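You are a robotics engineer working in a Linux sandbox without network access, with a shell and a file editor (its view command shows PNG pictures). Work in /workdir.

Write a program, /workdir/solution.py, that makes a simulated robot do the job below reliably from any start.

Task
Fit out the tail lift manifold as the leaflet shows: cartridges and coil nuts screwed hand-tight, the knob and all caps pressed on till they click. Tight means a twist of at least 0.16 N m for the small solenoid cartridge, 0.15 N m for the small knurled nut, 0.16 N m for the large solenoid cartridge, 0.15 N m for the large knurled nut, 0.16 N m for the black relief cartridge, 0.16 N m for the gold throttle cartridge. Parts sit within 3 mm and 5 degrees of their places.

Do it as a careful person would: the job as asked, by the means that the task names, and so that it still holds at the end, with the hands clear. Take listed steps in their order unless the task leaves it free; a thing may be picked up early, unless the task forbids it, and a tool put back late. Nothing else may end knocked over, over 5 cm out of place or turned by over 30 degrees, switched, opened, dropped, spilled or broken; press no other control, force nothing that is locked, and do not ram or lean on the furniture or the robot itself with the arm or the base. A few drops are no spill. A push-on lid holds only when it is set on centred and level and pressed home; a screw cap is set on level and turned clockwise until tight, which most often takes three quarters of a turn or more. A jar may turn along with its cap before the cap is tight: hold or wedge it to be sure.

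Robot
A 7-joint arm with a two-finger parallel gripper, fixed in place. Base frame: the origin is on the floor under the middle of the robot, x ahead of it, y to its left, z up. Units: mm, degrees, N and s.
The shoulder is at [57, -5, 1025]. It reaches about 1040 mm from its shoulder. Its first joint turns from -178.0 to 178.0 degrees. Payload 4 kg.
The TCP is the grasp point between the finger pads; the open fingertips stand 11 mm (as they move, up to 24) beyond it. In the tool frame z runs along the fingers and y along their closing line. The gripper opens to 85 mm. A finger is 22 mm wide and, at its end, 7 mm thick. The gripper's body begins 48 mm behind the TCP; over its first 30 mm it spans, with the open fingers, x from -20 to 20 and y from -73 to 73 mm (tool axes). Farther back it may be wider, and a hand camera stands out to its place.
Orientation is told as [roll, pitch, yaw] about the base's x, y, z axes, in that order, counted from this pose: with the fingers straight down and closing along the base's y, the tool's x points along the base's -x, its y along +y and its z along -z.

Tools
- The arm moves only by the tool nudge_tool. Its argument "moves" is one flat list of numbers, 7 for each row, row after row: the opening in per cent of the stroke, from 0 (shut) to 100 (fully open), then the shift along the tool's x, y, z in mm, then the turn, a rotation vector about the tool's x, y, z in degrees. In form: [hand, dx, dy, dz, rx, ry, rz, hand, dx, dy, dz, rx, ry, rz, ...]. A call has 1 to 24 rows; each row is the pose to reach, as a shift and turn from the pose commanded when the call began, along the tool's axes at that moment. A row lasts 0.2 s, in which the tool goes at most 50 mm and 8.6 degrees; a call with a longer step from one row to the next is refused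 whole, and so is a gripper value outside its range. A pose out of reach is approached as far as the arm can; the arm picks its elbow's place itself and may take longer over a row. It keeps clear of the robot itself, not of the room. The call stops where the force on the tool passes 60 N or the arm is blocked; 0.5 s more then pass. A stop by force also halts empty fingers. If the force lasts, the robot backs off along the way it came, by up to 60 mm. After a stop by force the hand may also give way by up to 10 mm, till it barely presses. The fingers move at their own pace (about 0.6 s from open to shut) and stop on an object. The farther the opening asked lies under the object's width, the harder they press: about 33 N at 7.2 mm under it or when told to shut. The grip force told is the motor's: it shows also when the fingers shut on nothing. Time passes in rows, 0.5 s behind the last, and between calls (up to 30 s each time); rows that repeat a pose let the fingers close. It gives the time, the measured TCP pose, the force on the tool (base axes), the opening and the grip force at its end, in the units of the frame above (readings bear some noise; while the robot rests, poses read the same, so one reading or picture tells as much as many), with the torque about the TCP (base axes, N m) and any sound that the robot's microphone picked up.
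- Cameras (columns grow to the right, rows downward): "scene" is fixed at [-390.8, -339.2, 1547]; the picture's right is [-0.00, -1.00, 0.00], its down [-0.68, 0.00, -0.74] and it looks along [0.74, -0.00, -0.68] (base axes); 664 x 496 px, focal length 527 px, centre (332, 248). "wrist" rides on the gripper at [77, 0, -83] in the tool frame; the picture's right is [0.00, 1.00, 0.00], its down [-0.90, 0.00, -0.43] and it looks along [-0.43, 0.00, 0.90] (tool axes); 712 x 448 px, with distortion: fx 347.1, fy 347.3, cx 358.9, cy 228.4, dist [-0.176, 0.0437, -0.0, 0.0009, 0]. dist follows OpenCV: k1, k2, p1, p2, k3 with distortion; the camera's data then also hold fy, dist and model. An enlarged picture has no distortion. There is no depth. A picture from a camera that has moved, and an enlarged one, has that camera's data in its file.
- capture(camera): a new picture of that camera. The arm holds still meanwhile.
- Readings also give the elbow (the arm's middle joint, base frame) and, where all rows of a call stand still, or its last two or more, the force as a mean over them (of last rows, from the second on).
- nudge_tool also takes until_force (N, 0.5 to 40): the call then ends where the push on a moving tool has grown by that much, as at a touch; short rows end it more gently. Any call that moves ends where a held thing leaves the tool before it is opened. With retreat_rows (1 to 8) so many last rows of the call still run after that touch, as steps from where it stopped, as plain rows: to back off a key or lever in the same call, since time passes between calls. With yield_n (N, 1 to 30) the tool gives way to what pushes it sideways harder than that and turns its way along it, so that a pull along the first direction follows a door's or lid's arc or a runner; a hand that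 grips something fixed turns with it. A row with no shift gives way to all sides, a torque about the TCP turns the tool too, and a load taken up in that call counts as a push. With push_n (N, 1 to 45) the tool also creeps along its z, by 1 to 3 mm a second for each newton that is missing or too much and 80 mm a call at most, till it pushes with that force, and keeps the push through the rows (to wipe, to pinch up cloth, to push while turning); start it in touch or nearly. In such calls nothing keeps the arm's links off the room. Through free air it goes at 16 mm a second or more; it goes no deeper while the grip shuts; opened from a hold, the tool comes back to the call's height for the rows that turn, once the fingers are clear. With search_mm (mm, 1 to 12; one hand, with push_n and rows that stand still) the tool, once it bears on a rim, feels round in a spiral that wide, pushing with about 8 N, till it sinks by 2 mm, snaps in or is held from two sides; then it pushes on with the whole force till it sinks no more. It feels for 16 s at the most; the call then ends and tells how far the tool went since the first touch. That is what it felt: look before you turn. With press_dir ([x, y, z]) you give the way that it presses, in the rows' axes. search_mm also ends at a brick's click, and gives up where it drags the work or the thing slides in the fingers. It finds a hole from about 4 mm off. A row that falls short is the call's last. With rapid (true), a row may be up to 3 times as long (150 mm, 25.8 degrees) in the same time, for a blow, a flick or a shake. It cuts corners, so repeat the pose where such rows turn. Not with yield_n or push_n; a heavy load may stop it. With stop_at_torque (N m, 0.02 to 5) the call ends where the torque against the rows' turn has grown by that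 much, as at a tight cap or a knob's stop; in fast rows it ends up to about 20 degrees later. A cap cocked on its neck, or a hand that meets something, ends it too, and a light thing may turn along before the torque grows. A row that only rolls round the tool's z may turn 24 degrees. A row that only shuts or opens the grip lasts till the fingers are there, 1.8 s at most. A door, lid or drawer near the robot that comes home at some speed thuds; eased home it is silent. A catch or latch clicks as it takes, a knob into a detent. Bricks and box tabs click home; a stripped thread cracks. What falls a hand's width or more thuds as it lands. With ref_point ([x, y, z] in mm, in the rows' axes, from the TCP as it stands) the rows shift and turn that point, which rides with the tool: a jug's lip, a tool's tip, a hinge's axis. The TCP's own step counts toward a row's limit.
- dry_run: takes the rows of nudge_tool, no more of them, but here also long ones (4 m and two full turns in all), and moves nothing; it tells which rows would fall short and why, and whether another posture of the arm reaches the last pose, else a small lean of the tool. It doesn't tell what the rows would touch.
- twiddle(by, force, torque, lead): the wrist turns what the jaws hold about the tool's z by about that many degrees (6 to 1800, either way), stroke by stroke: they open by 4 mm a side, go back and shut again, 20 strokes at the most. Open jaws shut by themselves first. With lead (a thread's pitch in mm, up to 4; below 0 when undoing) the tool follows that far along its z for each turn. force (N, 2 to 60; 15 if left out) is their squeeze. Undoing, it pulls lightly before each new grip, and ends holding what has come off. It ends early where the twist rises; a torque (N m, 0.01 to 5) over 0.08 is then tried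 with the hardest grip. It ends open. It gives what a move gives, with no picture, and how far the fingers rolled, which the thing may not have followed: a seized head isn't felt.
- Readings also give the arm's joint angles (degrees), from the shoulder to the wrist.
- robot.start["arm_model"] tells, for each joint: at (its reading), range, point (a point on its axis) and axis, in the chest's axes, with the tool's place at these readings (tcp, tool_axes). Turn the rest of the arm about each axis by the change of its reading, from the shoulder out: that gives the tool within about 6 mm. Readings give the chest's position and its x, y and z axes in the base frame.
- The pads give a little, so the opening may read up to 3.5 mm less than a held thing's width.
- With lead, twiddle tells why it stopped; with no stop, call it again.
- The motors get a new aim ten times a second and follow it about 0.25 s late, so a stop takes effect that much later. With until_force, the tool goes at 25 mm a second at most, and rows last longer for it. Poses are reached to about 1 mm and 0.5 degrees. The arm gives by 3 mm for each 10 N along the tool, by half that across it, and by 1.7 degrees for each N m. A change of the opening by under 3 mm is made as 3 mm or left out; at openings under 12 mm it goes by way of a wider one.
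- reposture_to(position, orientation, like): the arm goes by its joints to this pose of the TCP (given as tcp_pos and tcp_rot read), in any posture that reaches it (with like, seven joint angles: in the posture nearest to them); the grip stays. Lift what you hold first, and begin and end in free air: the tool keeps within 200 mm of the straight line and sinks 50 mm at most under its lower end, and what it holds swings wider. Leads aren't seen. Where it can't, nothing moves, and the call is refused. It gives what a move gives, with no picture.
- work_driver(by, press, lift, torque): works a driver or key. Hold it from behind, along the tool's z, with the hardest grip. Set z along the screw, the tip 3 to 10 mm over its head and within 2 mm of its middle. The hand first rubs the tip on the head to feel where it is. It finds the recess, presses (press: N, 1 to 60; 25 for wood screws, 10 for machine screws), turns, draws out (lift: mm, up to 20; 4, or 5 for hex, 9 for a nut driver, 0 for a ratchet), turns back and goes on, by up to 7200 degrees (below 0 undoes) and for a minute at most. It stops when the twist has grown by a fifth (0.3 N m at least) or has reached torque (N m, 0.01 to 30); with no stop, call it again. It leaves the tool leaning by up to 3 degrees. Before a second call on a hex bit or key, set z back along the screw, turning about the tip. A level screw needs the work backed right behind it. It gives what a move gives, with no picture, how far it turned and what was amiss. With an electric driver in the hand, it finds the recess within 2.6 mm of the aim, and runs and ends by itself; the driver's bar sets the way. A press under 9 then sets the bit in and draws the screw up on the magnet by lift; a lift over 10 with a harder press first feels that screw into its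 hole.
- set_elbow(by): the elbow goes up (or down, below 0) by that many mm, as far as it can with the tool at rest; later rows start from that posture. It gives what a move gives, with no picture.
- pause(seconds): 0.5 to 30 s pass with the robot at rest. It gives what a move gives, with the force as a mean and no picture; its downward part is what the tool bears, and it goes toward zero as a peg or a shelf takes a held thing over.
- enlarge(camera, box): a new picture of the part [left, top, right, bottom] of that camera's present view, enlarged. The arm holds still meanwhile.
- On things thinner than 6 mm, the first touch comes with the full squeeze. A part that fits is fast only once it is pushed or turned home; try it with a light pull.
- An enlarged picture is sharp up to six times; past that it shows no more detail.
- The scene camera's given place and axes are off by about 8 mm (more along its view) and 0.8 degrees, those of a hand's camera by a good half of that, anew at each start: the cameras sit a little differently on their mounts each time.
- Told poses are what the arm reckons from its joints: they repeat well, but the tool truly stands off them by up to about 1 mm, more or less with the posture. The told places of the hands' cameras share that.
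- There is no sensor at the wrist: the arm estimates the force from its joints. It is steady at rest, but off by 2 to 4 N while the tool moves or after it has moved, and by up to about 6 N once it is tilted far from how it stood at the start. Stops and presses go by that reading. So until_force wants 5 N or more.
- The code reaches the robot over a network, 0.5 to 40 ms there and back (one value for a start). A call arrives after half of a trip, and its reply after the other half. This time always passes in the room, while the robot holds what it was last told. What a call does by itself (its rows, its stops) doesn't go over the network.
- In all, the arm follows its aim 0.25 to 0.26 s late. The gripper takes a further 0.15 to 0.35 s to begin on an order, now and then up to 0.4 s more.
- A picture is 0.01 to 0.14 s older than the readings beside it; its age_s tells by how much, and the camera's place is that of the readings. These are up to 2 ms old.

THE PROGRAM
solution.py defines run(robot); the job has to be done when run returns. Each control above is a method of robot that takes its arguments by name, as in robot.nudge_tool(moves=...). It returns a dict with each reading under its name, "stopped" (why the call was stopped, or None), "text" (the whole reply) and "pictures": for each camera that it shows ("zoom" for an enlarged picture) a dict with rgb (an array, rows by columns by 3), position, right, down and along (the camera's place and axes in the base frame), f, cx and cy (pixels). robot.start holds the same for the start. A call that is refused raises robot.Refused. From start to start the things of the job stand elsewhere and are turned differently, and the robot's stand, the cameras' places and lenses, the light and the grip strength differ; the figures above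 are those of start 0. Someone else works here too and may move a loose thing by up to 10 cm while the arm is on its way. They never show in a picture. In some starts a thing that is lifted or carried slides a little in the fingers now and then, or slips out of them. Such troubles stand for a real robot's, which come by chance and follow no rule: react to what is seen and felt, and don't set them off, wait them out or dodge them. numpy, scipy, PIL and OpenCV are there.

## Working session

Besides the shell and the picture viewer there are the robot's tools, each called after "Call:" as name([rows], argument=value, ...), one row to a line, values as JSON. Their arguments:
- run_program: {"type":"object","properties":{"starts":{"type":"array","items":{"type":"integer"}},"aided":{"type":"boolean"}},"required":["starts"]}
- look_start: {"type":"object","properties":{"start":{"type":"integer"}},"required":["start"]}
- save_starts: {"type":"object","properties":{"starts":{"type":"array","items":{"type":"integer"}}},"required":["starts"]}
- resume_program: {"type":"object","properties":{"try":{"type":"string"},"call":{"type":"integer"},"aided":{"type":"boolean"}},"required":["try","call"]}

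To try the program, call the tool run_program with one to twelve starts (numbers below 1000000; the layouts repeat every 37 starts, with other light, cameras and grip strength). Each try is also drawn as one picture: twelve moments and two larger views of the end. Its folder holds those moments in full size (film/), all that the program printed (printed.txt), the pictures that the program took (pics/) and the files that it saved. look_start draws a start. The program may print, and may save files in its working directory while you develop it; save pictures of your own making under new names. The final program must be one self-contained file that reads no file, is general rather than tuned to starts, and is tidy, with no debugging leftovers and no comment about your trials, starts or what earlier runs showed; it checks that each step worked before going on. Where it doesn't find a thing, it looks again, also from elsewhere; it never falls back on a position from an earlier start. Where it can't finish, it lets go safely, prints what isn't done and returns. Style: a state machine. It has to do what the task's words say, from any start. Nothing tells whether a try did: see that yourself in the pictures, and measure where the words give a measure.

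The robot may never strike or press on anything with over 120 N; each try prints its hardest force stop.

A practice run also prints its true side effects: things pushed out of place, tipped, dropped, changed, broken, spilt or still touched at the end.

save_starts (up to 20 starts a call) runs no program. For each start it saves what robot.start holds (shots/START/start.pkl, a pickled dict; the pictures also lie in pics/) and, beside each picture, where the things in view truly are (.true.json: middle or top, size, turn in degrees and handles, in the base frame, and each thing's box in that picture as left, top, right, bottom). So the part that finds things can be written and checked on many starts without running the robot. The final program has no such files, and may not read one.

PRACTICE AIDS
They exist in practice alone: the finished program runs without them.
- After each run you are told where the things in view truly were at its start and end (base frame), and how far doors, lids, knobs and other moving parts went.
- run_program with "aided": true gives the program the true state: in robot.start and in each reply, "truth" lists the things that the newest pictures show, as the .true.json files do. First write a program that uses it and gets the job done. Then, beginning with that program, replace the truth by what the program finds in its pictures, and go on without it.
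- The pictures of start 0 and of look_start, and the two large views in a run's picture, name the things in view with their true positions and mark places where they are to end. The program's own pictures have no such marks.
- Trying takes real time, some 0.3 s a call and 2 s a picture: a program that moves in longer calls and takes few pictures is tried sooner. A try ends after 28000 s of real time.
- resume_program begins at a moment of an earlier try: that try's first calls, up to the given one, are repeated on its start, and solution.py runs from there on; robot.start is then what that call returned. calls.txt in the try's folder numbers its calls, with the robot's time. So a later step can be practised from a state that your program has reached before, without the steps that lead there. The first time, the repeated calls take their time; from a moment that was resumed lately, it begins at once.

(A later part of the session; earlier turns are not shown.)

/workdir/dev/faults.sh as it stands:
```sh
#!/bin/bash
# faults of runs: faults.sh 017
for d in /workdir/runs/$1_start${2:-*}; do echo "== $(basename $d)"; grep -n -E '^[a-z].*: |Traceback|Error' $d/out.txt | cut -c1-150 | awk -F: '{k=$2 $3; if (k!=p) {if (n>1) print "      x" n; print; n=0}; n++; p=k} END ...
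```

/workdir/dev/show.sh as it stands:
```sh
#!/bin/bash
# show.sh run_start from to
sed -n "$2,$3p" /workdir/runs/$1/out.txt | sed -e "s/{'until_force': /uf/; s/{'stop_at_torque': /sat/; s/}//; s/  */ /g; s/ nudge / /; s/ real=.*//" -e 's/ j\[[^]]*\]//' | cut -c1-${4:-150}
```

Call:
run_program(starts=[1000,1001,1002,1003,1004,1005,1006,1007,1008,1009], aided=true)

```text
start 1000: the program ran to its end; ended at 1936 s after 869 calls; force stops 0; side effects: none; picture: runs/030_start1000/film.png
truly, at the start (base frame, mm): small coil spacer middle [623.0, -28.0, 744.0], turned 23.0 degrees; small valve coil middle [415.0, -249.0, 760.0], turned -109.0 degrees; large coil spacer middle [727.0, -43.0, 744.0], turned -78.0 degrees; large valve coil middle [839.0, -237.0, 765.0], turned -112.0 degrees; small solenoid cartridge middle [655.0, -341.0, 753.0], turned -70.0 degrees; small knurled nut middle [768.0, -191.0, 747.0], turned 139.0 degrees; large solenoid cartridge middle [637.0, -164.0, 758.0], turned 109.0 degrees; large knurled nut middle [408.0, -336.0, 747.0], turned 29.0 degrees; black relief cartridge middle [517.0, -66.0, 757.0], turned -72.0 degrees; gold throttle cartridge middle [671.0, 69.0, 753.0], turned 0.0 degrees; orange tamper cap middle [461.0, -205.0, 752.0], turned 163.0 degrees; green throttle knob middle [283.0, -351.0, 749.0], turned -3.0 degrees; red port cap middle [190.0, -728.0, 748.0], turned -10.0 degrees; yellow port cap middle [567.0, -480.0, 748.0], turned 143.0 degrees; yellow port cap middle [162.0, -539.0, 748.0], turned 146.0 degrees; black port cap middle [318.0, -660.0, 748.0], turned -52.0 degrees
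truly, at the end (base frame, mm): small coil spacer middle [580.0, -319.0, 827.0], turned 8.0 degrees; small valve coil middle [584.0, -323.0, 851.0], turned -135.0 degrees; large valve coil middle [535.0, -372.0, 856.0], turned -134.0 degrees; small solenoid cartridge middle [580.0, -319.0, 828.0], turned 15.0 degrees; small knurled nut middle [580.0, -319.0, 878.0], turned 115.0 degrees; large solenoid cartridge middle [531.0, -369.0, 833.0], turned 47.0 degrees; large knurled nut middle [531.0, -369.0, 888.0], turned -165.0 degrees; black relief cartridge middle [481.0, -418.0, 814.0], turned 120.0 degrees; gold throttle cartridge middle [432.0, -467.0, 807.0], turned -80.0 degrees; orange tamper cap middle [481.0, -418.0, 842.0], turned -150.0 degrees; green throttle knob middle [432.0, -467.0, 838.0], turned 12.0 degrees; red port cap middle [549.0, -266.0, 825.0], turned 66.0 degrees; yellow port cap middle [520.0, -294.0, 825.0], turned -128.0 degrees; yellow port cap middle [407.0, -407.0, 825.0], turned 130.0 degrees; black port cap middle [464.0, -351.0, 825.0], turned 22.0 degrees; yellow port cap middle [492.0, -323.0, 825.0], turned 64.0 degrees
left 0 [] bad 0 [] faults 2 t=1936 real=1400

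start 1001: the program ran to its end; ended at 2176 s after 970 calls; force stops 0; side effects: none; picture: runs/030_start1001/film.png
truly, at the start (base frame, mm): small coil spacer middle [617.0, -271.0, 744.0], turned 48.0 degrees; small valve coil middle [785.0, 22.0, 760.0], turned -174.0 degrees; large coil spacer middle [285.0, -220.0, 744.0], turned -137.0 degrees; large valve coil middle [555.0, -61.0, 765.0], turned -147.0 degrees; small solenoid cartridge middle [656.0, -15.0, 753.0], turned 139.0 degrees; small knurled nut middle [501.0, -95.0, 747.0], turned 39.0 degrees; large solenoid cartridge middle [617.0, 80.0, 758.0], turned -176.0 degrees; large knurled nut middle [499.0, -473.0, 747.0], turned -18.0 degrees; black relief cartridge middle [346.0, -299.0, 757.0], turned 15.0 degrees; gold throttle cartridge middle [668.0, -144.0, 781.0], turned 26.0 degrees; orange tamper cap middle [441.0, -172.0, 752.0], turned -68.0 degrees; green throttle knob middle [207.0, -630.0, 749.0], turned 52.0 degrees; red port cap middle [138.0, -522.0, 748.0], turned 40.0 degrees; yellow port cap middle [244.0, -367.0, 748.0], turned 30.0 degrees; yellow port cap middle [262.0, -527.0, 748.0], turned 100.0 degrees; black port cap middle [134.0, -466.0, 748.0], turned 104.0 degrees
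truly, at the end (base frame, mm): small coil spacer middle [820.0, -337.0, 744.0], turned -43.0 degrees; small valve coil middle [514.0, -323.0, 842.0], turned -134.0 degrees; large valve coil middle [464.0, -372.0, 856.0], turned -135.0 degrees; small solenoid cartridge middle [510.0, -319.0, 828.0], turned -45.0 degrees; small knurled nut middle [510.0, -319.0, 878.0], turned 24.0 degrees; large solenoid cartridge middle [460.0, -369.0, 833.0], turned 150.0 degrees; large knurled nut middle [460.0, -369.0, 888.0], turned -32.0 degrees; black relief cartridge middle [411.0, -418.0, 814.0], turned 121.0 degrees; gold throttle cartridge middle [361.0, -467.0, 807.0], turned -33.0 degrees; orange tamper cap middle [411.0, -418.0, 842.0], turned 53.0 degrees; green throttle knob middle [361.0, -467.0, 838.0], turned 66.0 degrees; red port cap middle [478.0, -266.0, 825.0], turned 115.0 degrees; yellow port cap middle [421.0, -323.0, 825.0], turned 90.0 degrees; yellow port cap middle [365.0, -379.0, 825.0], turned 101.0 degrees; black port cap middle [393.0, -351.0, 825.0], turned 64.0 degrees; yellow port cap middle [336.0, -407.0, 825.0], turned -117.0 degrees
left 0 [] bad 2 ['SV1:small coil spacer:[311.2 -18.1 -82.5] 0 0', 'SV1:small valve coil:[ 1.3 -0.2 -9. ] 0 1'] faults 5 t=2176 real=1500

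start 1002: the program ran to its end; ended at 1942 s after 863 calls; force stops 0; side effects: none; picture: runs/030_start1002/film.png
truly, at the start (base frame, mm): small coil spacer middle [605.0, -370.0, 744.0], turned -104.0 degrees; small valve coil middle [654.0, 67.0, 760.0], turned 96.0 degrees; large coil spacer middle [376.0, -283.0, 744.0], turned 112.0 degrees; large valve coil middle [795.0, -228.0, 765.0], turned -67.0 degrees; small solenoid cartridge middle [653.0, -146.0, 753.0], turned 108.0 degrees; small knurled nut middle [556.0, -170.0, 747.0], turned -133.0 degrees; large solenoid cartridge middle [730.0, -23.0, 758.0], turned -23.0 degrees; large knurled nut middle [436.0, -173.0, 747.0], turned -23.0 degrees; black relief cartridge middle [538.0, -87.0, 757.0], turned 117.0 degrees; gold throttle cartridge middle [513.0, -240.0, 757.0], turned 38.0 degrees; orange tamper cap middle [428.0, -312.0, 752.0], turned -27.0 degrees; green throttle knob middle [460.0, -517.0, 749.0], turned 164.0 degrees; red port cap middle [300.0, -408.0, 748.0], turned 26.0 degrees; yellow port cap middle [229.0, -559.0, 748.0], turned 45.0 degrees; yellow port cap middle [356.0, -644.0, 748.0], turned 164.0 degrees; black port cap middle [321.0, -700.0, 748.0], turned -126.0 degrees
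truly, at the end (base frame, mm): small coil spacer middle [545.0, -354.0, 827.0], turned -75.0 degrees; small valve coil middle [549.0, -358.0, 851.0], turned -134.0 degrees; large valve coil middle [500.0, -407.0, 856.0], turned -134.0 degrees; small solenoid cartridge middle [545.0, -354.0, 828.0], turned 152.0 degrees; small knurled nut middle [545.0, -354.0, 878.0], turned -154.0 degrees; large solenoid cartridge middle [496.0, -404.0, 833.0], turned 149.0 degrees; large knurled nut middle [496.0, -404.0, 888.0], turned -46.0 degrees; black relief cartridge middle [446.0, -453.0, 814.0], turned 60.0 degrees; gold throttle cartridge middle [397.0, -503.0, 807.0], turned -45.0 degrees; orange tamper cap middle [446.0, -453.0, 842.0], turned -126.0 degrees; green throttle knob middle [397.0, -503.0, 838.0], turned -31.0 degrees; red port cap middle [513.0, -301.0, 825.0], turned 85.0 degrees; yellow port cap middle [457.0, -358.0, 825.0], turned 120.0 degrees; yellow port cap middle [485.0, -330.0, 825.0], turned -121.0 degrees; black port cap middle [428.0, -386.0, 825.0], turned -157.0 degrees; yellow port cap middle [372.0, -443.0, 825.0], turned 109.0 degrees
left 0 [] bad 0 [] faults 1 t=1942 real=1383

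start 1003: the program ran to its end; ended at 1963 s after 849 calls; force stops 0; side effects: none; picture: runs/030_start1003/film.png
truly, at the start (base frame, mm): small coil spacer middle [282.0, -289.0, 744.0], turned -146.0 degrees; small valve coil middle [597.0, -30.0, 760.0], turned 58.0 degrees; large coil spacer middle [734.0, -308.0, 744.0], turned 101.0 degrees; large valve coil middle [502.0, -109.0, 765.0], turned 38.0 degrees; small solenoid cartridge middle [751.0, -44.0, 753.0], turned 165.0 degrees; small knurled nut middle [281.0, -203.0, 747.0], turned 9.0 degrees; large solenoid cartridge middle [625.0, -248.0, 758.0], turned 144.0 degrees; large knurled nut middle [416.0, -152.0, 747.0], turned 133.0 degrees; black relief cartridge middle [233.0, -347.0, 757.0], turned -178.0 degrees; gold throttle cartridge middle [503.0, -249.0, 754.0], turned 133.0 degrees; orange tamper cap middle [238.0, -638.0, 752.0], turned 6.0 degrees; green throttle knob middle [215.0, -438.0, 749.0], turned -129.0 degrees; red port cap middle [172.0, -702.0, 748.0], turned -34.0 degrees; yellow port cap middle [281.0, -376.0, 748.0], turned -130.0 degrees; yellow port cap middle [339.0, -607.0, 748.0], turned -147.0 degrees; black port cap middle [23.0, -562.0, 748.0], turned -109.0 degrees
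truly, at the end (base frame, mm): small coil spacer middle [475.0, -354.0, 827.0], turned -118.0 degrees; small valve coil middle [478.0, -358.0, 851.0], turned -134.0 degrees; large valve coil middle [429.0, -408.0, 856.0], turned -136.0 degrees; small solenoid cartridge middle [474.0, -354.0, 828.0], turned -44.0 degrees; small knurled nut middle [474.0, -354.0, 878.0], turned -5.0 degrees; large solenoid cartridge middle [425.0, -404.0, 833.0], turned 46.0 degrees; large knurled nut middle [425.0, -404.0, 888.0], turned 98.0 degrees; black relief cartridge middle [375.0, -453.0, 814.0], turned -59.0 degrees; gold throttle cartridge middle [326.0, -503.0, 807.0], turned 90.0 degrees; orange tamper cap middle [375.0, -453.0, 842.0], turned -152.0 degrees; green throttle knob middle [326.0, -503.0, 838.0], turned -160.0 degrees; yellow port cap middle [414.0, -330.0, 825.0], turned -69.0 degrees; yellow port cap middle [329.0, -414.0, 825.0], turned -177.0 degrees; black port cap middle [358.0, -386.0, 825.0], turned -110.0 degrees; yellow port cap middle [386.0, -358.0, 825.0], turned 94.0 degrees; yellow port cap middle [301.0, -443.0, 825.0], turned -42.0 degrees
left 0 [] bad 0 [] faults 0 t=1963 real=1379

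start 1004: the program ran to its end; ended at 2107 s after 954 calls; force stops 0; side effects: none; picture: runs/030_start1004/film.png
truly, at the start (base frame, mm): small coil spacer middle [293.0, -395.0, 744.0], turned 170.0 degrees; small valve coil middle [616.0, -112.0, 760.0], turned -75.0 degrees; large coil spacer middle [318.0, -343.0, 744.0], turned -51.0 degrees; large valve coil middle [553.0, -449.0, 765.0], turned -159.0 degrees; small solenoid cartridge middle [722.0, -438.0, 753.0], turned -145.0 degrees; small knurled nut middle [718.0, -147.0, 747.0], turned -179.0 degrees; large solenoid cartridge middle [483.0, -303.0, 758.0], turned -69.0 degrees; large knurled nut middle [184.0, -413.0, 747.0], turned 72.0 degrees; black relief cartridge middle [518.0, -161.0, 757.0], turned 23.0 degrees; gold throttle cartridge middle [400.0, -574.0, 753.0], turned 123.0 degrees; orange tamper cap middle [92.0, -729.0, 752.0], turned 108.0 degrees; green throttle knob middle [164.0, -597.0, 749.0], turned -164.0 degrees; red port cap middle [194.0, -649.0, 748.0], turned -2.0 degrees; yellow port cap middle [264.0, -680.0, 748.0], turned 174.0 degrees; yellow port cap middle [163.0, -724.0, 748.0], turned -90.0 degrees; black port cap middle [190.0, -806.0, 748.0], turned 68.0 degrees
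truly, at the end (base frame, mm): small coil spacer middle [474.0, -425.0, 827.0], turned 157.0 degrees; small valve coil middle [478.0, -429.0, 851.0], turned -134.0 degrees; large valve coil middle [429.0, -478.0, 856.0], turned -135.0 degrees; small solenoid cartridge middle [474.0, -425.0, 828.0], turned -44.0 degrees; small knurled nut middle [474.0, -425.0, 878.0], turned 141.0 degrees; large solenoid cartridge middle [425.0, -475.0, 833.0], turned 129.0 degrees; large knurled nut middle [425.0, -475.0, 888.0], turned 73.0 degrees; black relief cartridge middle [375.0, -524.0, 814.0], turned -60.0 degrees; gold throttle cartridge middle [326.0, -574.0, 807.0], turned 41.0 degrees; orange tamper cap middle [375.0, -524.0, 842.0], turned 166.0 degrees; green throttle knob middle [326.0, -574.0, 838.0], turned -131.0 degrees; red port cap middle [443.0, -372.0, 825.0], turned 73.0 degrees; yellow port cap middle [414.0, -400.0, 825.0], turned 145.0 degrees; yellow port cap middle [329.0, -485.0, 825.0], turned -106.0 degrees; black port cap middle [358.0, -457.0, 825.0], turned 57.0 degrees; yellow port cap middle [386.0, -429.0, 825.0], turned 98.0 degrees
left 0 [] bad 0 [] faults 4 t=2107 real=1498

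start 1005: the program ran to its end; ended at 2019 s after 901 calls; force stops 0; side effects: none; picture: runs/030_start1005/film.png
truly, at the start (base frame, mm): small coil spacer middle [513.0, -81.0, 744.0], turned 40.0 degrees; small valve coil middle [456.0, -100.0, 760.0], turned 45.0 degrees; large coil spacer middle [737.0, -41.0, 744.0], turned 71.0 degrees; large valve coil middle [468.0, -2.0, 765.0], turned -35.0 degrees; small solenoid cartridge middle [337.0, -91.0, 753.0], turned 47.0 degrees; small knurled nut middle [622.0, -316.0, 747.0], turned 94.0 degrees; large solenoid cartridge middle [613.0, -49.0, 758.0], turned 85.0 degrees; large knurled nut middle [381.0, -186.0, 747.0], turned -152.0 degrees; black relief cartridge middle [425.0, -441.0, 757.0], turned 1.0 degrees; gold throttle cartridge middle [272.0, -219.0, 753.0], turned 3.0 degrees; orange tamper cap middle [-46.0, -495.0, 752.0], turned -33.0 degrees; green throttle knob middle [116.0, -639.0, 749.0], turned -26.0 degrees; red port cap middle [503.0, -393.0, 748.0], turned -52.0 degrees; yellow port cap middle [210.0, -624.0, 748.0], turned -96.0 degrees; yellow port cap middle [21.0, -625.0, 748.0], turned 60.0 degrees; black port cap middle [-6.0, -405.0, 748.0], turned -38.0 degrees
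truly, at the end (base frame, mm): small coil spacer middle [439.0, -319.0, 827.0], turned 40.0 degrees; small valve coil middle [443.0, -323.0, 851.0], turned -136.0 degrees; large valve coil middle [393.0, -372.0, 856.0], turned -136.0 degrees; small solenoid cartridge middle [439.0, -319.0, 828.0], turned -45.0 degrees; small knurled nut middle [439.0, -319.0, 878.0], turned 63.0 degrees; large solenoid cartridge middle [390.0, -368.0, 833.0], turned 136.0 degrees; large knurled nut middle [390.0, -368.0, 888.0], turned 173.0 degrees; black relief cartridge middle [340.0, -418.0, 814.0], turned -75.0 degrees; gold throttle cartridge middle [291.0, -467.0, 807.0], turned -135.0 degrees; orange tamper cap middle [340.0, -418.0, 842.0], turned -179.0 degrees; green throttle knob middle [291.0, -467.0, 838.0], turned 4.0 degrees; yellow port cap middle [266.0, -407.0, 825.0], turned -151.0 degrees; yellow port cap middle [294.0, -379.0, 825.0], turned 61.0 degrees; black port cap middle [322.0, -351.0, 825.0], turned -23.0 degrees; yellow port cap middle [351.0, -323.0, 825.0], turned 178.0 degrees; yellow port cap middle [379.0, -294.0, 825.0], turned 3.0 degrees
left 0 [] bad 0 [] faults 3 t=2019 real=1413

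start 1006: the program ran to its end; ended at 1920 s after 844 calls; force stops 0; side effects: none; picture: runs/030_start1006/film.png
truly, at the start (base frame, mm): small coil spacer middle [210.0, -372.0, 744.0], turned 3.0 degrees; small valve coil middle [525.0, -3.0, 760.0], turned -102.0 degrees; large coil spacer middle [215.0, -244.0, 744.0], turned 103.0 degrees; large valve coil middle [665.0, -232.0, 765.0], turned -46.0 degrees; small solenoid cartridge middle [771.0, -179.0, 753.0], turned -179.0 degrees; small knurled nut middle [291.0, -241.0, 747.0], turned 82.0 degrees; large solenoid cartridge middle [481.0, -120.0, 758.0], turned -81.0 degrees; large knurled nut middle [377.0, -201.0, 747.0], turned 8.0 degrees; black relief cartridge middle [422.0, -464.0, 757.0], turned 134.0 degrees; gold throttle cartridge middle [514.0, -378.0, 753.0], turned -44.0 degrees; orange tamper cap middle [71.0, -647.0, 752.0], turned -81.0 degrees; green throttle knob middle [153.0, -801.0, 749.0], turned -63.0 degrees; red port cap middle [203.0, -701.0, 748.0], turned -114.0 degrees; yellow port cap middle [112.0, -461.0, 748.0], turned -143.0 degrees; yellow port cap middle [38.0, -516.0, 748.0], turned 110.0 degrees; black port cap middle [57.0, -471.0, 748.0], turned -70.0 degrees
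truly, at the end (base frame, mm): small coil spacer middle [439.0, -319.0, 827.0], turned 34.0 degrees; small valve coil middle [443.0, -323.0, 851.0], turned -135.0 degrees; large valve coil middle [393.0, -372.0, 856.0], turned -134.0 degrees; small solenoid cartridge middle [439.0, -319.0, 828.0], turned -45.0 degrees; small knurled nut middle [439.0, -319.0, 878.0], turned 60.0 degrees; large solenoid cartridge middle [390.0, -368.0, 833.0], turned 75.0 degrees; large knurled nut middle [390.0, -368.0, 888.0], turned -2.0 degrees; black relief cartridge middle [340.0, -418.0, 814.0], turned -105.0 degrees; gold throttle cartridge middle [291.0, -467.0, 807.0], turned -57.0 degrees; orange tamper cap middle [340.0, -418.0, 842.0], turned -172.0 degrees; green throttle knob middle [291.0, -467.0, 838.0], turned -18.0 degrees; red port cap middle [407.0, -266.0, 825.0], turned -38.0 degrees; yellow port cap middle [351.0, -323.0, 825.0], turned -143.0 degrees; yellow port cap middle [266.0, -407.0, 825.0], turned 110.0 degrees; black port cap middle [322.0, -351.0, 825.0], turned -70.0 degrees; yellow port cap middle [294.0, -379.0, 825.0], turned 102.0 degrees
left 0 [] bad 0 [] faults 1 t=1920 real=1363

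start 1007: the program ran to its end; ended at 1931 s after 852 calls; force stops 0; side effects: none; picture: runs/030_start1007/film.png
truly, at the start (base frame, mm): small coil spacer middle [443.0, -75.0, 744.0], turned 125.0 degrees; small valve coil middle [835.0, -233.0, 760.0], turned 22.0 degrees; large coil spacer middle [277.0, -322.0, 744.0], turned -97.0 degrees; large valve coil middle [460.0, 6.0, 765.0], turned -87.0 degrees; small solenoid cartridge middle [532.0, -169.0, 753.0], turned -161.0 degrees; small knurled nut middle [392.0, -102.0, 747.0], turned 113.0 degrees; large solenoid cartridge middle [602.0, -75.0, 758.0], turned -168.0 degrees; large knurled nut middle [378.0, -237.0, 747.0], turned 45.0 degrees; black relief cartridge middle [601.0, -319.0, 756.0], turned 56.0 degrees; gold throttle cartridge middle [549.0, -60.0, 753.0], turned -122.0 degrees; orange tamper cap middle [205.0, -413.0, 752.0], turned -152.0 degrees; green throttle knob middle [226.0, -714.0, 749.0], turned -164.0 degrees; red port cap middle [93.0, -761.0, 748.0], turned 14.0 degrees; yellow port cap middle [465.0, -469.0, 748.0], turned 165.0 degrees; yellow port cap middle [187.0, -525.0, 748.0], turned 110.0 degrees; black port cap middle [131.0, -666.0, 748.0], turned -92.0 degrees
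truly, at the end (base frame, mm): small coil spacer middle [510.0, -319.0, 827.0], turned 145.0 degrees; small valve coil middle [513.0, -322.0, 851.0], turned -133.0 degrees; large valve coil middle [464.0, -372.0, 856.0], turned -135.0 degrees; small solenoid cartridge middle [510.0, -319.0, 828.0], turned -70.0 degrees; small knurled nut middle [510.0, -319.0, 878.0], turned 68.0 degrees; large solenoid cartridge middle [460.0, -369.0, 833.0], turned 150.0 degrees; large knurled nut middle [460.0, -369.0, 888.0], turned -1.0 degrees; black relief cartridge middle [411.0, -418.0, 814.0], turned -59.0 degrees; gold throttle cartridge middle [361.0, -467.0, 807.0], turned -66.0 degrees; orange tamper cap middle [411.0, -418.0, 842.0], turned -133.0 degrees; green throttle knob middle [361.0, -467.0, 838.0], turned -149.0 degrees; red port cap middle [478.0, -266.0, 825.0], turned 105.0 degrees; yellow port cap middle [450.0, -294.0, 825.0], turned -150.0 degrees; yellow port cap middle [365.0, -379.0, 825.0], turned 104.0 degrees; black port cap middle [393.0, -351.0, 825.0], turned -114.0 degrees; yellow port cap middle [336.0, -407.0, 825.0], turned 64.0 degrees
left 0 [] bad 0 [] faults 3 t=1931 real=1397

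start 1008: the program ran to its end; ended at 2021 s after 905 calls; force stops 0; side effects: none; picture: runs/030_start1008/film.png
truly, at the start (base frame, mm): small coil spacer middle [535.0, 61.0, 744.0], turned 9.0 degrees; small valve coil middle [460.0, 36.0, 760.0], turned 107.0 degrees; large coil spacer middle [287.0, -87.0, 744.0], turned 45.0 degrees; large valve coil middle [588.0, 111.0, 765.0], turned 119.0 degrees; small solenoid cartridge middle [638.0, 47.0, 753.0], turned 131.0 degrees; small knurled nut middle [591.0, -319.0, 747.0], turned -32.0 degrees; large solenoid cartridge middle [523.0, -60.0, 758.0], turned -94.0 degrees; large knurled nut middle [215.0, -320.0, 747.0], turned 25.0 degrees; black relief cartridge middle [424.0, -107.0, 757.0], turned -132.0 degrees; gold throttle cartridge middle [337.0, -107.0, 753.0], turned -42.0 degrees; orange tamper cap middle [270.0, -290.0, 752.0], turned 84.0 degrees; green throttle knob middle [78.0, -557.0, 749.0], turned -43.0 degrees; red port cap middle [386.0, -486.0, 748.0], turned -105.0 degrees; yellow port cap middle [172.0, -608.0, 748.0], turned 105.0 degrees; yellow port cap middle [-44.0, -540.0, 748.0], turned 96.0 degrees; black port cap middle [97.0, -448.0, 748.0], turned 83.0 degrees
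truly, at the end (base frame, mm): small coil spacer middle [475.0, -284.0, 827.0], turned -4.0 degrees; small valve coil middle [478.0, -287.0, 851.0], turned -135.0 degrees; large valve coil middle [428.0, -337.0, 856.0], turned -136.0 degrees; small solenoid cartridge middle [474.0, -284.0, 828.0], turned -45.0 degrees; small knurled nut middle [474.0, -284.0, 878.0], turned -72.0 degrees; large solenoid cartridge middle [425.0, -333.0, 833.0], turned 106.0 degrees; large knurled nut middle [425.0, -333.0, 888.0], turned 42.0 degrees; black relief cartridge middle [375.0, -383.0, 814.0], turned -96.0 degrees; gold throttle cartridge middle [326.0, -432.0, 807.0], turned 105.0 degrees; orange tamper cap middle [375.0, -383.0, 842.0], turned -170.0 degrees; green throttle knob middle [326.0, -432.0, 838.0], turned -13.0 degrees; yellow port cap middle [329.0, -344.0, 825.0], turned 90.0 degrees; yellow port cap middle [301.0, -372.0, 825.0], turned 111.0 degrees; black port cap middle [358.0, -315.0, 825.0], turned 83.0 degrees; yellow port cap middle [414.0, -259.0, 825.0], turned 29.0 degrees; yellow port cap middle [386.0, -287.0, 825.0], turned -104.0 degrees
left 0 [] bad 0 [] faults 3 t=2021 real=1459

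start 1009: the program ran to its end; ended at 1946 s after 853 calls; force stops 0; side effects: none; picture: runs/030_start1009/film.png
truly, at the start (base frame, mm): small coil spacer middle [481.0, -432.0, 744.0], turned -147.0 degrees; small valve coil middle [495.0, 31.0, 760.0], turned 111.0 degrees; large coil spacer middle [533.0, -353.0, 744.0], turned 62.0 degrees; large valve coil middle [305.0, -119.0, 765.0], turned 117.0 degrees; small solenoid cartridge middle [311.0, -226.0, 753.0], turned 133.0 degrees; small knurled nut middle [223.0, -201.0, 747.0], turned -171.0 degrees; large solenoid cartridge middle [763.0, -68.0, 758.0], turned 161.0 degrees; large knurled nut middle [551.0, -292.0, 747.0], turned -158.0 degrees; black relief cartridge middle [497.0, -83.0, 757.0], turned 119.0 degrees; gold throttle cartridge middle [638.0, 60.0, 753.0], turned -62.0 degrees; orange tamper cap middle [190.0, -637.0, 752.0], turned -84.0 degrees; green throttle knob middle [-51.0, -508.0, 749.0], turned -158.0 degrees; red port cap middle [57.0, -487.0, 748.0], turned 103.0 degrees; yellow port cap middle [380.0, -514.0, 748.0], turned 133.0 degrees; yellow port cap middle [36.0, -423.0, 748.0], turned -56.0 degrees; black port cap middle [210.0, -535.0, 748.0], turned 110.0 degrees
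truly, at the end (base frame, mm): small coil spacer middle [439.0, -319.0, 827.0], turned -118.0 degrees; small valve coil middle [443.0, -322.0, 851.0], turned -135.0 degrees; large valve coil middle [393.0, -372.0, 856.0], turned -135.0 degrees; small solenoid cartridge middle [439.0, -319.0, 828.0], turned 108.0 degrees; small knurled nut middle [439.0, -319.0, 878.0], turned 178.0 degrees; large solenoid cartridge middle [390.0, -368.0, 833.0], turned 150.0 degrees; large knurled nut middle [390.0, -368.0, 888.0], turned 167.0 degrees; black relief cartridge middle [340.0, -418.0, 814.0], turned 135.0 degrees; gold throttle cartridge middle [291.0, -467.0, 807.0], turned -87.0 degrees; orange tamper cap middle [340.0, -418.0, 842.0], turned -175.0 degrees; green throttle knob middle [291.0, -467.0, 838.0], turned -114.0 degrees; red port cap middle [407.0, -266.0, 825.0], turned -160.0 degrees; yellow port cap middle [379.0, -294.0, 825.0], turned -151.0 degrees; yellow port cap middle [266.0, -407.0, 825.0], turned -57.0 degrees; black port cap middle [322.0, -351.0, 825.0], turned 124.0 degrees; yellow port cap middle [351.0, -323.0, 825.0], turned 35.0 degrees
left 0 [] bad 0 [] faults 1 t=1946 real=1401
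```

```bash
cd /workdir; dev/faults.sh 030; grep -n -E '^[A-Z].*small (coil spacer|valve coil)|plan small (coil|valve)' runs/030_start1001/out.txt | cut -c1-150
```

```text
== 030_start1000
365:gold throttle cartridge at FC: the gold throttle cartridge has slipped out of the fingers
835:large coil spacer at SV2: the large coil spacer is not between the fingers
== 030_start1001
720:small coil spacer at SV1: the small coil spacer has slipped out of the fingers
766:small coil spacer at SV1: the small coil spacer lies where the hand cannot get at it
      x3
1299:orange tamper cap at RV: the orange tamper cap has slipped out of the fingers
== 030_start1002
202:black port cap at M: the black port cap is not between the fingers
== 030_start1003
== 030_start1004
406:gold throttle cartridge at FC: the gold throttle cartridge does not come up with the fingers
458:gold throttle cartridge at FC: the part cannot be set down as it is held
464:gold throttle cartridge at FC: the gold throttle cartridge had to be put down where it was
650:small solenoid cartridge at SV1: the small solenoid cartridge has slipped out of the fingers
== 030_start1005
261:yellow port cap at A2: the yellow port cap has slipped out of the fingers
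471:gold throttle cartridge at FC: the gold throttle cartridge has slipped out of the fingers
      x2
== 030_start1006
479:black relief cartridge at RV: the part is not to be made out in the fingers
== 030_start1007
241:yellow port cap at A2: the yellow port cap is not between the fingers
922:small knurled nut at SV1: the small knurled nut has slipped out of the fingers
      x2
== 030_start1008
367:gold throttle cartridge at FC: the gold throttle cartridge has slipped out of the fingers
856:small valve coil at SV1: the small valve coil has slipped out of the fingers
895:small valve coil at SV1: the part cannot be set down as it is held
== 030_start1009
95:red port cap at P: the red port cap is not between the fingers
699:CHOOSE small coil spacer at SV1 t=1091 real=832 cpu=120
700:  plan small coil spacer at [-214.79   68.24  -63.65] tilt 0 tooltilt 0 phi 0 tip [0. 0. 4.] w 25 open 41 cost 24.5 aside False
701:APPROACH small coil spacer at SV1 t=1091 real=834 cpu=120
707:TAKE small coil spacer at SV1 t=1097 real=839 cpu=121
717:CARRY_OVER small coil spacer at SV1 t=1106 real=842 cpu=121
721:RECOVER small coil spacer at SV1 t=1110 real=845 cpu=122
723:CHOOSE small coil spacer at SV1 t=1111 real=846 cpu=122
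724:SEEK small coil spacer at SV1 t=1111 real=846 cpu=122
740:INSPECT small coil spacer at SV1 t=1132 real=856 cpu=122
761:TAKE_OFF small coil spacer at SV1 t=1153 real=868 cpu=123
762:CHOOSE small coil spacer at SV1 t=1153 real=868 cpu=123
763:MAKE_ROOM small coil spacer at SV1 t=1153 real=876 cpu=130
764:SHOVE small coil spacer at SV1 t=1153 real=885 cpu=138
765:CLEAR_ROUND small coil spacer at SV1 t=1153 real=888 cpu=140
767:RECOVER small coil spacer at SV1 t=1153 real=888 cpu=140
769:CHOOSE small coil spacer at SV1 t=1172 real=892 cpu=140
770:SEEK small coil spacer at SV1 t=1172 real=892 cpu=140
787:INSPECT small coil spacer at SV1 t=1198 real=903 cpu=141
808:TAKE_OFF small coil spacer at SV1 t=1219 real=915 cpu=142
809:CHOOSE small coil spacer at SV1 t=1219 real=915 cpu=142
810:MAKE_ROOM small coil spacer at SV1 t=1219 real=922 cpu=147
811:SHOVE small coil spacer at SV1 t=1219 real=929 cpu=153
812:CLEAR_ROUND small coil spacer at SV1 t=1219 real=932 cpu=156
814:RECOVER small coil spacer at SV1 t=1219 real=932 cpu=156
816:CHOOSE small coil spacer at SV1 t=1234 real=936 cpu=156
817:SEEK small coil spacer at SV1 t=1234 real=936 cpu=156
834:INSPECT small coil spacer at SV1 t=1260 real=948 cpu=157
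855:TAKE_OFF small coil spacer at SV1 t=1281 real=965 cpu=158
856:CHOOSE small coil spacer at SV1 t=1281 real=965 cpu=158
857:MAKE_ROOM small coil spacer at SV1 t=1281 real=971 cpu=163
858:SHOVE small coil spacer at SV1 t=1281 real=982 cpu=170
859:CLEAR_ROUND small coil spacer at SV1 t=1281 real=985 cpu=173
861:RECOVER small coil spacer at SV1 t=1281 real=985 cpu=173
863:CHOOSE small coil spacer at SV1 t=1298 real=989 cpu=173
864:SEEK small coil spacer at SV1 t=1298 real=989 cpu=173
881:INSPECT small coil spacer at SV1 t=1324 real=1001 cpu=174
940:CHOOSE small valve coil at SV1 t=1381 real=1035 cpu=177
941:  plan small valve coil at [-540.7   -20.85  -48.41] tilt 0 tooltilt 15 phi 15 tip [-0.91  1.57 20.24] w 37 open 53 cost 19.2 aside False
942:APPROACH small valve coil at SV1 t=1381 real=1036 cpu=178
949:TAKE small valve coil at SV1 t=1389 real=1042 cpu=180
959:CARRY_OVER small valve coil at SV1 t=1400 real=1047 cpu=180
968:CARRY_OVER small valve coil at SV1 t=1409 real=1054 cpu=181
977:SET_ON small valve coil at SV1 t=1412 real=1057 cpu=181
983:INSPECT small valve coil at SV1 t=1424 real=1063 cpu=181
1206:CHOOSE small valve coil at SV1 t=1945 real=1347 cpu=197
1207:INSPECT small valve coil at SV1 t=1945 real=1347 cpu=197
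```

```bash
cd /workdir && export OMP_NUM_THREADS=1 OPENBLAS_NUM_THREADS=1; dev/show.sh 030_start1001 707 766 150 | grep -v 'fit sighted'; echo ...; dev/show.sh 030_start1001 881 940 130 | grep -E 'gauge \[|gauge N|^[A-Z]|STOP' ; dev/show.sh 030_start1001 977 993 150
```

```text
TAKE small coil spacer at SV1 t=1097
 c492 1099s n1 p[-214.22 67.35 25.9 ] w41.1 F[ 0. -1.4 1.2] T0.02 
 c493 1100s n4 p[-214.92 68.2 -5. ] w41.1 F[ 0.4 -0.1 0.4] T0.08 
 c494 1102s n7 uf8 p[-214.85 68.27 -37.9 ] w41.1 F[-0.1 -0.8 0.5] T0.02 
 pic 114
 fit settle/take [-0.08 0. 0. 0. 0. 0. ] share 0.98
 c496 1103s n3 uf7 p[-214.64 68.2 -39.9 ] w41.1 F[-0.5 -0.5 0.6] T0.01 
 c497 1104s n1 p[-214.64 68.2 -39.9 ] w23.1 F[-0.5 -0.4 0.6] T0.02 
 c498 1105s n2 uf20 p[-214.78 68.34 -31.6 ] w23.1 F[-0.8 -1.5 -0.4] T-0.09 
 c499 1106s n2 p[-214.78 68.2 -14.6 ] w23.1 F[-0.2 0.3 -0.3] T-0.18 
CARRY_OVER small coil spacer at SV1 t=1106
 lane (19, 190) 0.1s
 c500 1110s n17 p[-105.44 41.43 123. ] w0.0 F[-1.7 -1. 0. ] T-0.14 STOP 15: the held thing left the tool ['heard: thud']
small coil spacer at SV1: the small coil spacer has slipped out of the fingers
RECOVER small coil spacer at SV1 t=1110
 c501 1111s n4 p[-105.37 41.64 153.3 ] w0.0 F[-0.2 -1. -0.6] T-0.07 
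CHOOSE small coil spacer at SV1 t=1111
SEEK small coil spacer at SV1 t=1111
 c502 1113s n1 p[-105.3 41.57 153.2 ] w84.7 F[ 0. -1. -0.6] T-0.08 
 c503 1118s n24 p[-81.63 -10.73 134.2 ] w84.7 F[ 0.5 -2.9 -1.2] T-0.17 
 c504 1121s n10 p[-138.1 -39. 73.2] w84.7 F[ 0.1 -0.2 -0.5] T0.17 
 c505 1122s pause n0 p[-137.39 -38.57 73. ] w84.7 F[ 0.3 -0.1 -0.5] T0.08 
 pic 115
 pic 116
 gauge None proof True 
 c508 1127s n24 p[-123.89 -32.97 93.8 ] w84.7 F[ 0.8 -1.9 0.1] T0.1 
 c509 1132s n18 p[-123.55 -25.27 91.8 ] w84.7 F[ 0.8 -3. -0.6] T0.0 
 c510 1132s pause n0 p[-123.55 -25.27 91.7 ] w84.7 F[ 0.8 -3. -0.6] T0.0 
 pic 117
 pic 118
 gauge [-0.01 -0.3 -0.68 0.39 0. ] proof True 
INSPECT small coil spacer at SV1 t=1132
 c513 1134s n1 p[-123.48 -25.2 91.7 ] w84.7 F[ 0.8 -2.9 -0.6] T0.0 
 pic 119
 pic 120
 gauge [-0.06 -0.2 -1.78 0.38 -0. ] proof False 
 c516 1139s n24 p[-99.8 -14.07 122.7 ] w84.7 F[ 0. -2. -0.4] T0.03 
 c517 1141s n8 p[-109.77 -8.92 98.2 ] w84.7 F[0.7 0.2 0.9] T0.02 
 c518 1142s pause n0 p[-109.77 -8.92 98.4 ] w84.7 F[0.8 0.1 1. ] T0.01 
 pic 121
 pic 122
 gauge None proof False 
 c521 1145s set_e n0 {'by': 300 p[-109.56 -8.99 98.4 ] w84.7 F[ 0.8 -1.4 0.2] T-0.01 
 c522 1150s n24 p[-115.06 -23.84 119. ] w84.7 F[-0.4 -2.4 0.1] T0.09 
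 c523 1152s n7 p[-123.62 -25.2 86.7 ] w84.7 F[ 0.8 -1.3 0.2] T0.08 
 c524 1153s pause n0 p[-123.83 -25.12 86.9 ] w84.7 F[ 0.9 -1.3 0.2] T0.08 
 pic 123
 pic 124
 gauge [-0.03 -0.43 -3.3 0.5 -0. ] proof False 
TAKE_OFF small coil spacer at SV1 t=1153
CHOOSE small coil spacer at SV1 t=1153
MAKE_ROOM small coil spacer at SV1 t=1153
SHOVE small coil spacer at SV1 t=1153
CLEAR_ROUND small coil spacer at SV1 t=1153
small coil spacer at SV1: the small coil spacer lies where the hand cannot get at it
...
INSPECT small coil spacer at SV1 t=1324
 fit sighted/gauge [-0.88 -0.18 0.27 0. 0.02 0.04] share 0.97
 gauge [-0.1 -0.32 -1.22 0.45 -0. ] proof False 
 fit sighted/gauge [-0.96 0.18 -0.37 -0.03 0.01 -0.02] share 0.97
 gauge None proof False 
 fit sighted/gauge [-0.99 -0. -0.21 0. 0.02 0.02] share 0.96
 gauge [-0.05 -0.33 -1.78 0.28 -0. ] proof False 
CHOOSE large coil spacer at SV2 t=1347
APPROACH large coil spacer at SV2 t=1347
TAKE large coil spacer at SV2 t=1352
CARRY_OVER large coil spacer at SV2 t=1362
SET_ON large coil spacer at SV2 t=1368
INSPECT large coil spacer at SV2 t=1379
 fit sighted/gauge [-0.36 0.38 0.44 0.01 0.02 0.01] share 0.97
 gauge [0.38 0.49 0.33 2.1 0. ] proof True 
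CHOOSE small valve coil at SV1 t=1381
SET_ON small valve coil at SV1 t=1412
 c653 1414s n3 p[-103.72 20.22 122.1 ] w34.3 F[ 0.1 -1. -1.5] T-0.03 
 c654 1419s n24 uf7 p[-103.58 20.93 74.9 ] w34.3 F[ 0.1 -0.9 -0.3] T0.16 
 c655 1420s n6 uf7 p[-103.44 20.93 62.9 ] w34.3 F[ 1.4 -0.9 -0.3] T0.03 
 c656 1422s n1 p[-103.44 20.93 62.9 ] w41.6 F[ 1.5 -1.1 1.1] T-0.04 
 c657 1424s n6 p[-103.51 20.57 108.8 ] w42.0 F[ 0.5 -1.3 0.1] T-0.02 
INSPECT small valve coil at SV1 t=1424
 c658 1425s n1 p[-103.58 20.64 108.7 ] w85.1 F[ 0.5 -1.3 0.1] T-0.02 
 c659 1427s n6 p[-98.2 10.18 129.3 ] w85.1 F[ 0.9 -2.3 0.9] T0.11 
 c660 1428s pause n0 p[-98.27 10.11 129. ] w85.1 F[ 0.9 -2.3 1. ] T0.11 
 pic 169
 fit sighted/gauge [-0.57 0.11 0.85 -0.03 0.05 0.04] share 1.00
 pic 170
 gauge None proof True [(1, 0)]
 c663 1432s n10 p[-77.53 -11.58 115.3 ] w85.1 F[-0.7 0.4 -0.6] T0.05 
 c664 1433s pause n0 p[-77.67 -11.43 115.5 ] w85.1 F[-0.7 0.4 -0.6] T0.05 
 pic 171
```

```bash
cd /workdir && export OMP_NUM_THREADS=1 OPENBLAS_NUM_THREADS=1; RAW=1 W=400 C=4 python dev/pics.py tmp/p.png 030_start1001:116,118,120,122,124,117 030_start1000:$(grep -A6 '^INSPECT small coil spacer' runs/030_start1000/out.txt | grep pic | tail -1 | awk '{print $2}') 030_start1002:$(grep -A6 '^INSPECT small coil spacer' runs/030_start1002/out.txt | grep pic | tail -1 | awk '{print $2}'); cat src/b_shapes.py | sed -n 1,186p
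```

```text
# ---------------------------------------------------------------- shapes

class Solid:
    """A convex piece of one colour, spanned by rings of corners that lie one above the other."""

    def __init__(self, rings, colour):
        rings = np.array(rings, float)
        levels, count = rings.shape[:2]
        nexts = np.roll(rings, -1, 1)
        self.colour, self.corners = colour, rings.reshape(-1, 3)
        self.quads = np.stack([rings[:-1], nexts[:-1], nexts[1:], rings[1:]], 2).reshape(-1, 4, 3)
        sides = unit(np.cross(self.quads[:, 1] - self.quads[:, 0], self.quads[:, 3] - self.quads[:, 0]))
        self.ends = rings[[0, -1]]
        self.normals = np.r_[sides, [-UP, UP]]
        self.offsets = (self.normals * np.r_[self.quads[:, 0], self.ends[:, 0]]).sum(1)
        side = np.arange(len(sides)).reshape(levels - 1, count)
        bands = np.r_[[[len(sides)] * count], side, [[len(sides) + 1] * count]]
        self.edges = np.r_[np.stack([rings, nexts], 2).reshape(-1, 2, 3), self.quads[:, [0, 3]]]
        self.faces = np.r_[np.stack([bands[:-1], bands[1:]], 2).reshape(-1, 2),
                           np.c_[side.ravel(), np.roll(side, 1, 1).ravel()]]
        self.sharp = np.full(len(self.edges), count <= 6)

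    def entry(self, eye, rays):
        """After how many of its lengths each ray from the eye enters it; infinite where it misses."""
        gap = np.float32(self.offsets - self.normals @ eye)
        if gap.min() >= 0:
            return np.zeros(rays.shape[:-1], np.float32)
        planes = np.float32(self.normals) / np.where(abs(gap) < 1e-4, 1e-4, gap)[:, None]
        flat = np.float32(rays.reshape(-1, 3).T)
        enter, leave = (planes[gap <= -1e-4] @ flat).min(0, initial=1e3), (planes[gap > -1e-4] @ flat).max(0, initial=1e-9)
        return np.where(enter > leave, 1 / np.maximum(enter, 1e-9), np.inf).reshape(rays.shape[:-1])

    def holds(self, points, margin=0.):
        return (points @ self.normals.T - self.offsets).max(1) < margin

    def skin(self, spacing):
        """Points spread over the faces, each with its normal times its share of the area."""
        points, normals = [], []
        for (a, b, c, d), normal in zip(self.quads, self.normals):
            along, up = np.linalg.norm(b - a), np.linalg.norm(d - a)
            u, v = (m.reshape(-1, 1) for m in np.meshgrid(middles(along, spacing), middles(up, spacing)))
            points.append((a + (b - a) * u) * (1 - v) + (d + (c - d) * u) * v)
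            normals.append(np.tile(normal * along * up / len(u), (len(u), 1)))
        for ring, normal in zip(self.ends, self.normals[-2:]):
            low, size = ring.min(0), np.ptp(ring, axis=0)
            u, v = (m.ravel() for m in np.meshgrid(middles(size[0], spacing), middles(size[1], spacing)))
            grid = low + np.c_[u, v, u] * size
            points.append(grid[self.holds(grid, .01)])
            normals.append(np.tile(normal * size[0] * size[1] / len(u), (len(points[-1]), 1)))
        return np.concatenate(points), np.concatenate(normals)


def middles(length, spacing):
    count = max(int(np.ceil(length / spacing)), 1)
    return (np.arange(count) + .5) / count


def strung(edges, spacing):
    """Points spread along these edges, each with the number of its edge."""
    counts = np.ceil(np.linalg.norm(edges[:, 1] - edges[:, 0], axis=1) / spacing).astype(int)
    edge = np.repeat(np.arange(len(edges)), counts)
    shares = (np.arange(len(edge)) - (np.cumsum(counts) - counts)[edge] + .5) / counts[edge]
    return edges[edge, 0] + (edges[edge, 1] - edges[edge, 0]) * shares[:, None], edge


def rod(radius, low, high, colour, bevels=(0, 0), centre=(0, 0)):
    profile = [(radius - bevels[0], low)] * bool(bevels[0]) + [(radius, low + bevels[0]), (radius, high - bevels[1])]
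    profile += [(radius - bevels[1], high)] * bool(bevels[1])
    return Solid([circle(r * 1.005, z, 24, centre) for r, z in profile], colour)


def hexagon(flats, low, high, colour):
    return Solid([circle(flats / 3 ** .5, z, 6) @ rot('z', 30) for z in (low, high)], colour)


def box(xs, ys, zs, colour):
    return Solid([[(xs[0], ys[0], z), (xs[1], ys[0], z), (xs[1], ys[1], z), (xs[0], ys[1], z)] for z in zs], colour)


class Shape:
    """Solids that belong together, and holes in their level faces as (x, y, z, radius, +1 for a top face)."""

    def __init__(self, solids, holes=(), spacing=4.):
        self.solids, self.holes, self.spacing = solids, holes, spacing
        self.corners = np.concatenate([s.corners for s in solids])
        self.middle = (self.corners.min(0) + self.corners.max(0)) / 2
        self.radius = np.linalg.norm(self.corners - self.middle, axis=1).max()

    @cached_property
    def skin(self):
        """Points of the outer surface, their normals scaled by area, and their colours."""
        points, normals, colours = [], [], []
        for solid in self.solids:
            spots, facing = solid.skin(self.spacing)
            inner = np.any([s.holds(spots + .05 * unit(facing)) for s in self.solids], 0)
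            points.append(spots[~inner])
            normals.append(facing[~inner])
            colours += [solid.colour] * int((~inner).sum())
        return np.concatenate(points), np.concatenate(normals), np.array(colours)

    @cached_property
    def patches(self):
        """A thinned skin without the holes, enough to tell it by its colours."""
        points, normals, colours = self.skin
        keep = np.ones(len(points), bool)
        for x, y, z, radius, _ in self.holes:
            keep &= np.linalg.norm(points - (x, y, z), axis=1) > radius + .5
        picks = np.random.default_rng(0).permutation(np.flatnonzero(keep))[:360]
        return points[picks], normals[picks] * keep.sum() / len(picks), colours[picks]

    @cached_property
    def cloud(self):
        """Points of the surface and of its edges, no denser than needed to keep clear of it."""
        along, _ = strung(np.concatenate([s.edges for s in self.solids]), self.spacing)
        points = np.concatenate([self.corners, along, self.skin[0]])
        return points[np.unique(np.rint(points / (.7 * self.spacing)), axis=0, return_index=True)[1]]

    def hides(self, frame, eye, points):
        eye, points = carry(inverse(frame), eye), carry(inverse(frame), points)
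        hidden = np.zeros(len(points), bool)
        near = np.linalg.norm(np.cross(unit(points - eye), self.middle - eye), axis=1) < self.radius
        if near.any():
            until = 1 - .8 / np.linalg.norm(points[near] - eye, axis=1)
            hidden[near] = np.any([s.entry(eye, points[near] - eye) < until for s in self.solids], 0)
        return hidden

    def outline(self, eye, spacing):
        """Points on the edges that an eye in its own frame sees, with each edge's direction."""
        points, ways = [], []
        for solid in self.solids:
            facing = (solid.normals @ eye > solid.offsets)[solid.faces]
            rim = facing[:, 0] != facing[:, 1]
            chosen = np.flatnonzero(rim | solid.sharp & facing.all(1))
            spots, edge = strung(solid.edges[chosen], spacing)
            beside = spots + .3 * unit(solid.normals[solid.faces[chosen[edge]]].sum(1))
            merged = np.zeros(len(spots), bool)
            for other in self.solids:
                if other is not solid and other.colour == solid.colour:
                    merged |= rim[chosen[edge]] & np.isfinite(other.entry(eye, beside - eye))
            points.append(spots[~merged])
            ways.append(unit(np.diff(solid.edges[chosen[edge[~merged]]], axis=1)[:, 0]))
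        for x, y, z, radius, side in self.holes:
            if (eye[2] - z) * side > .35 * np.linalg.norm(eye - (x, y, z)):
                ring = circle(radius, z, max(8, int(6.3 * radius / spacing)), (x, y))
                points.append(ring)
                ways.append(unit(np.cross(UP, ring - (x, y, z))))
        points, ways = np.concatenate(points), np.concatenate(ways)
        seen = ~self.hides(np.eye(4), eye, points)
        return points[seen], ways[seen]


@dataclass(eq=False)
class Thing:
    shape: Shape
    frame: np.ndarray
    kind: 'Kind' = None
    share: float = 1.
    sure: bool = False

    @property
    def middle(self):
        return carry(self.frame, self.shape.middle)

    @property
    def cloud(self):
        return carry(self.frame, self.shape.cloud)

    @property
    def bottom(self):
        return carry(self.frame, self.shape.corners)[:, 2].min()

    def meets(self, other, depth=1.):
        """Whether it lies deeper than that inside another thing."""
        if np.linalg.norm(self.middle - other.middle) > self.shape.radius + other.shape.radius:
            return False
        points = carry(inverse(other.frame), self.cloud)
        return any(solid.holds(points, -depth).any() for solid in other.shape.solids)

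    def moved(self, shift):
        return Thing(self.shape, shifted(self.frame, shift), self.kind)

    @property
    def lying(self):
        return 45 < tilt_of(self.frame) < 135
```

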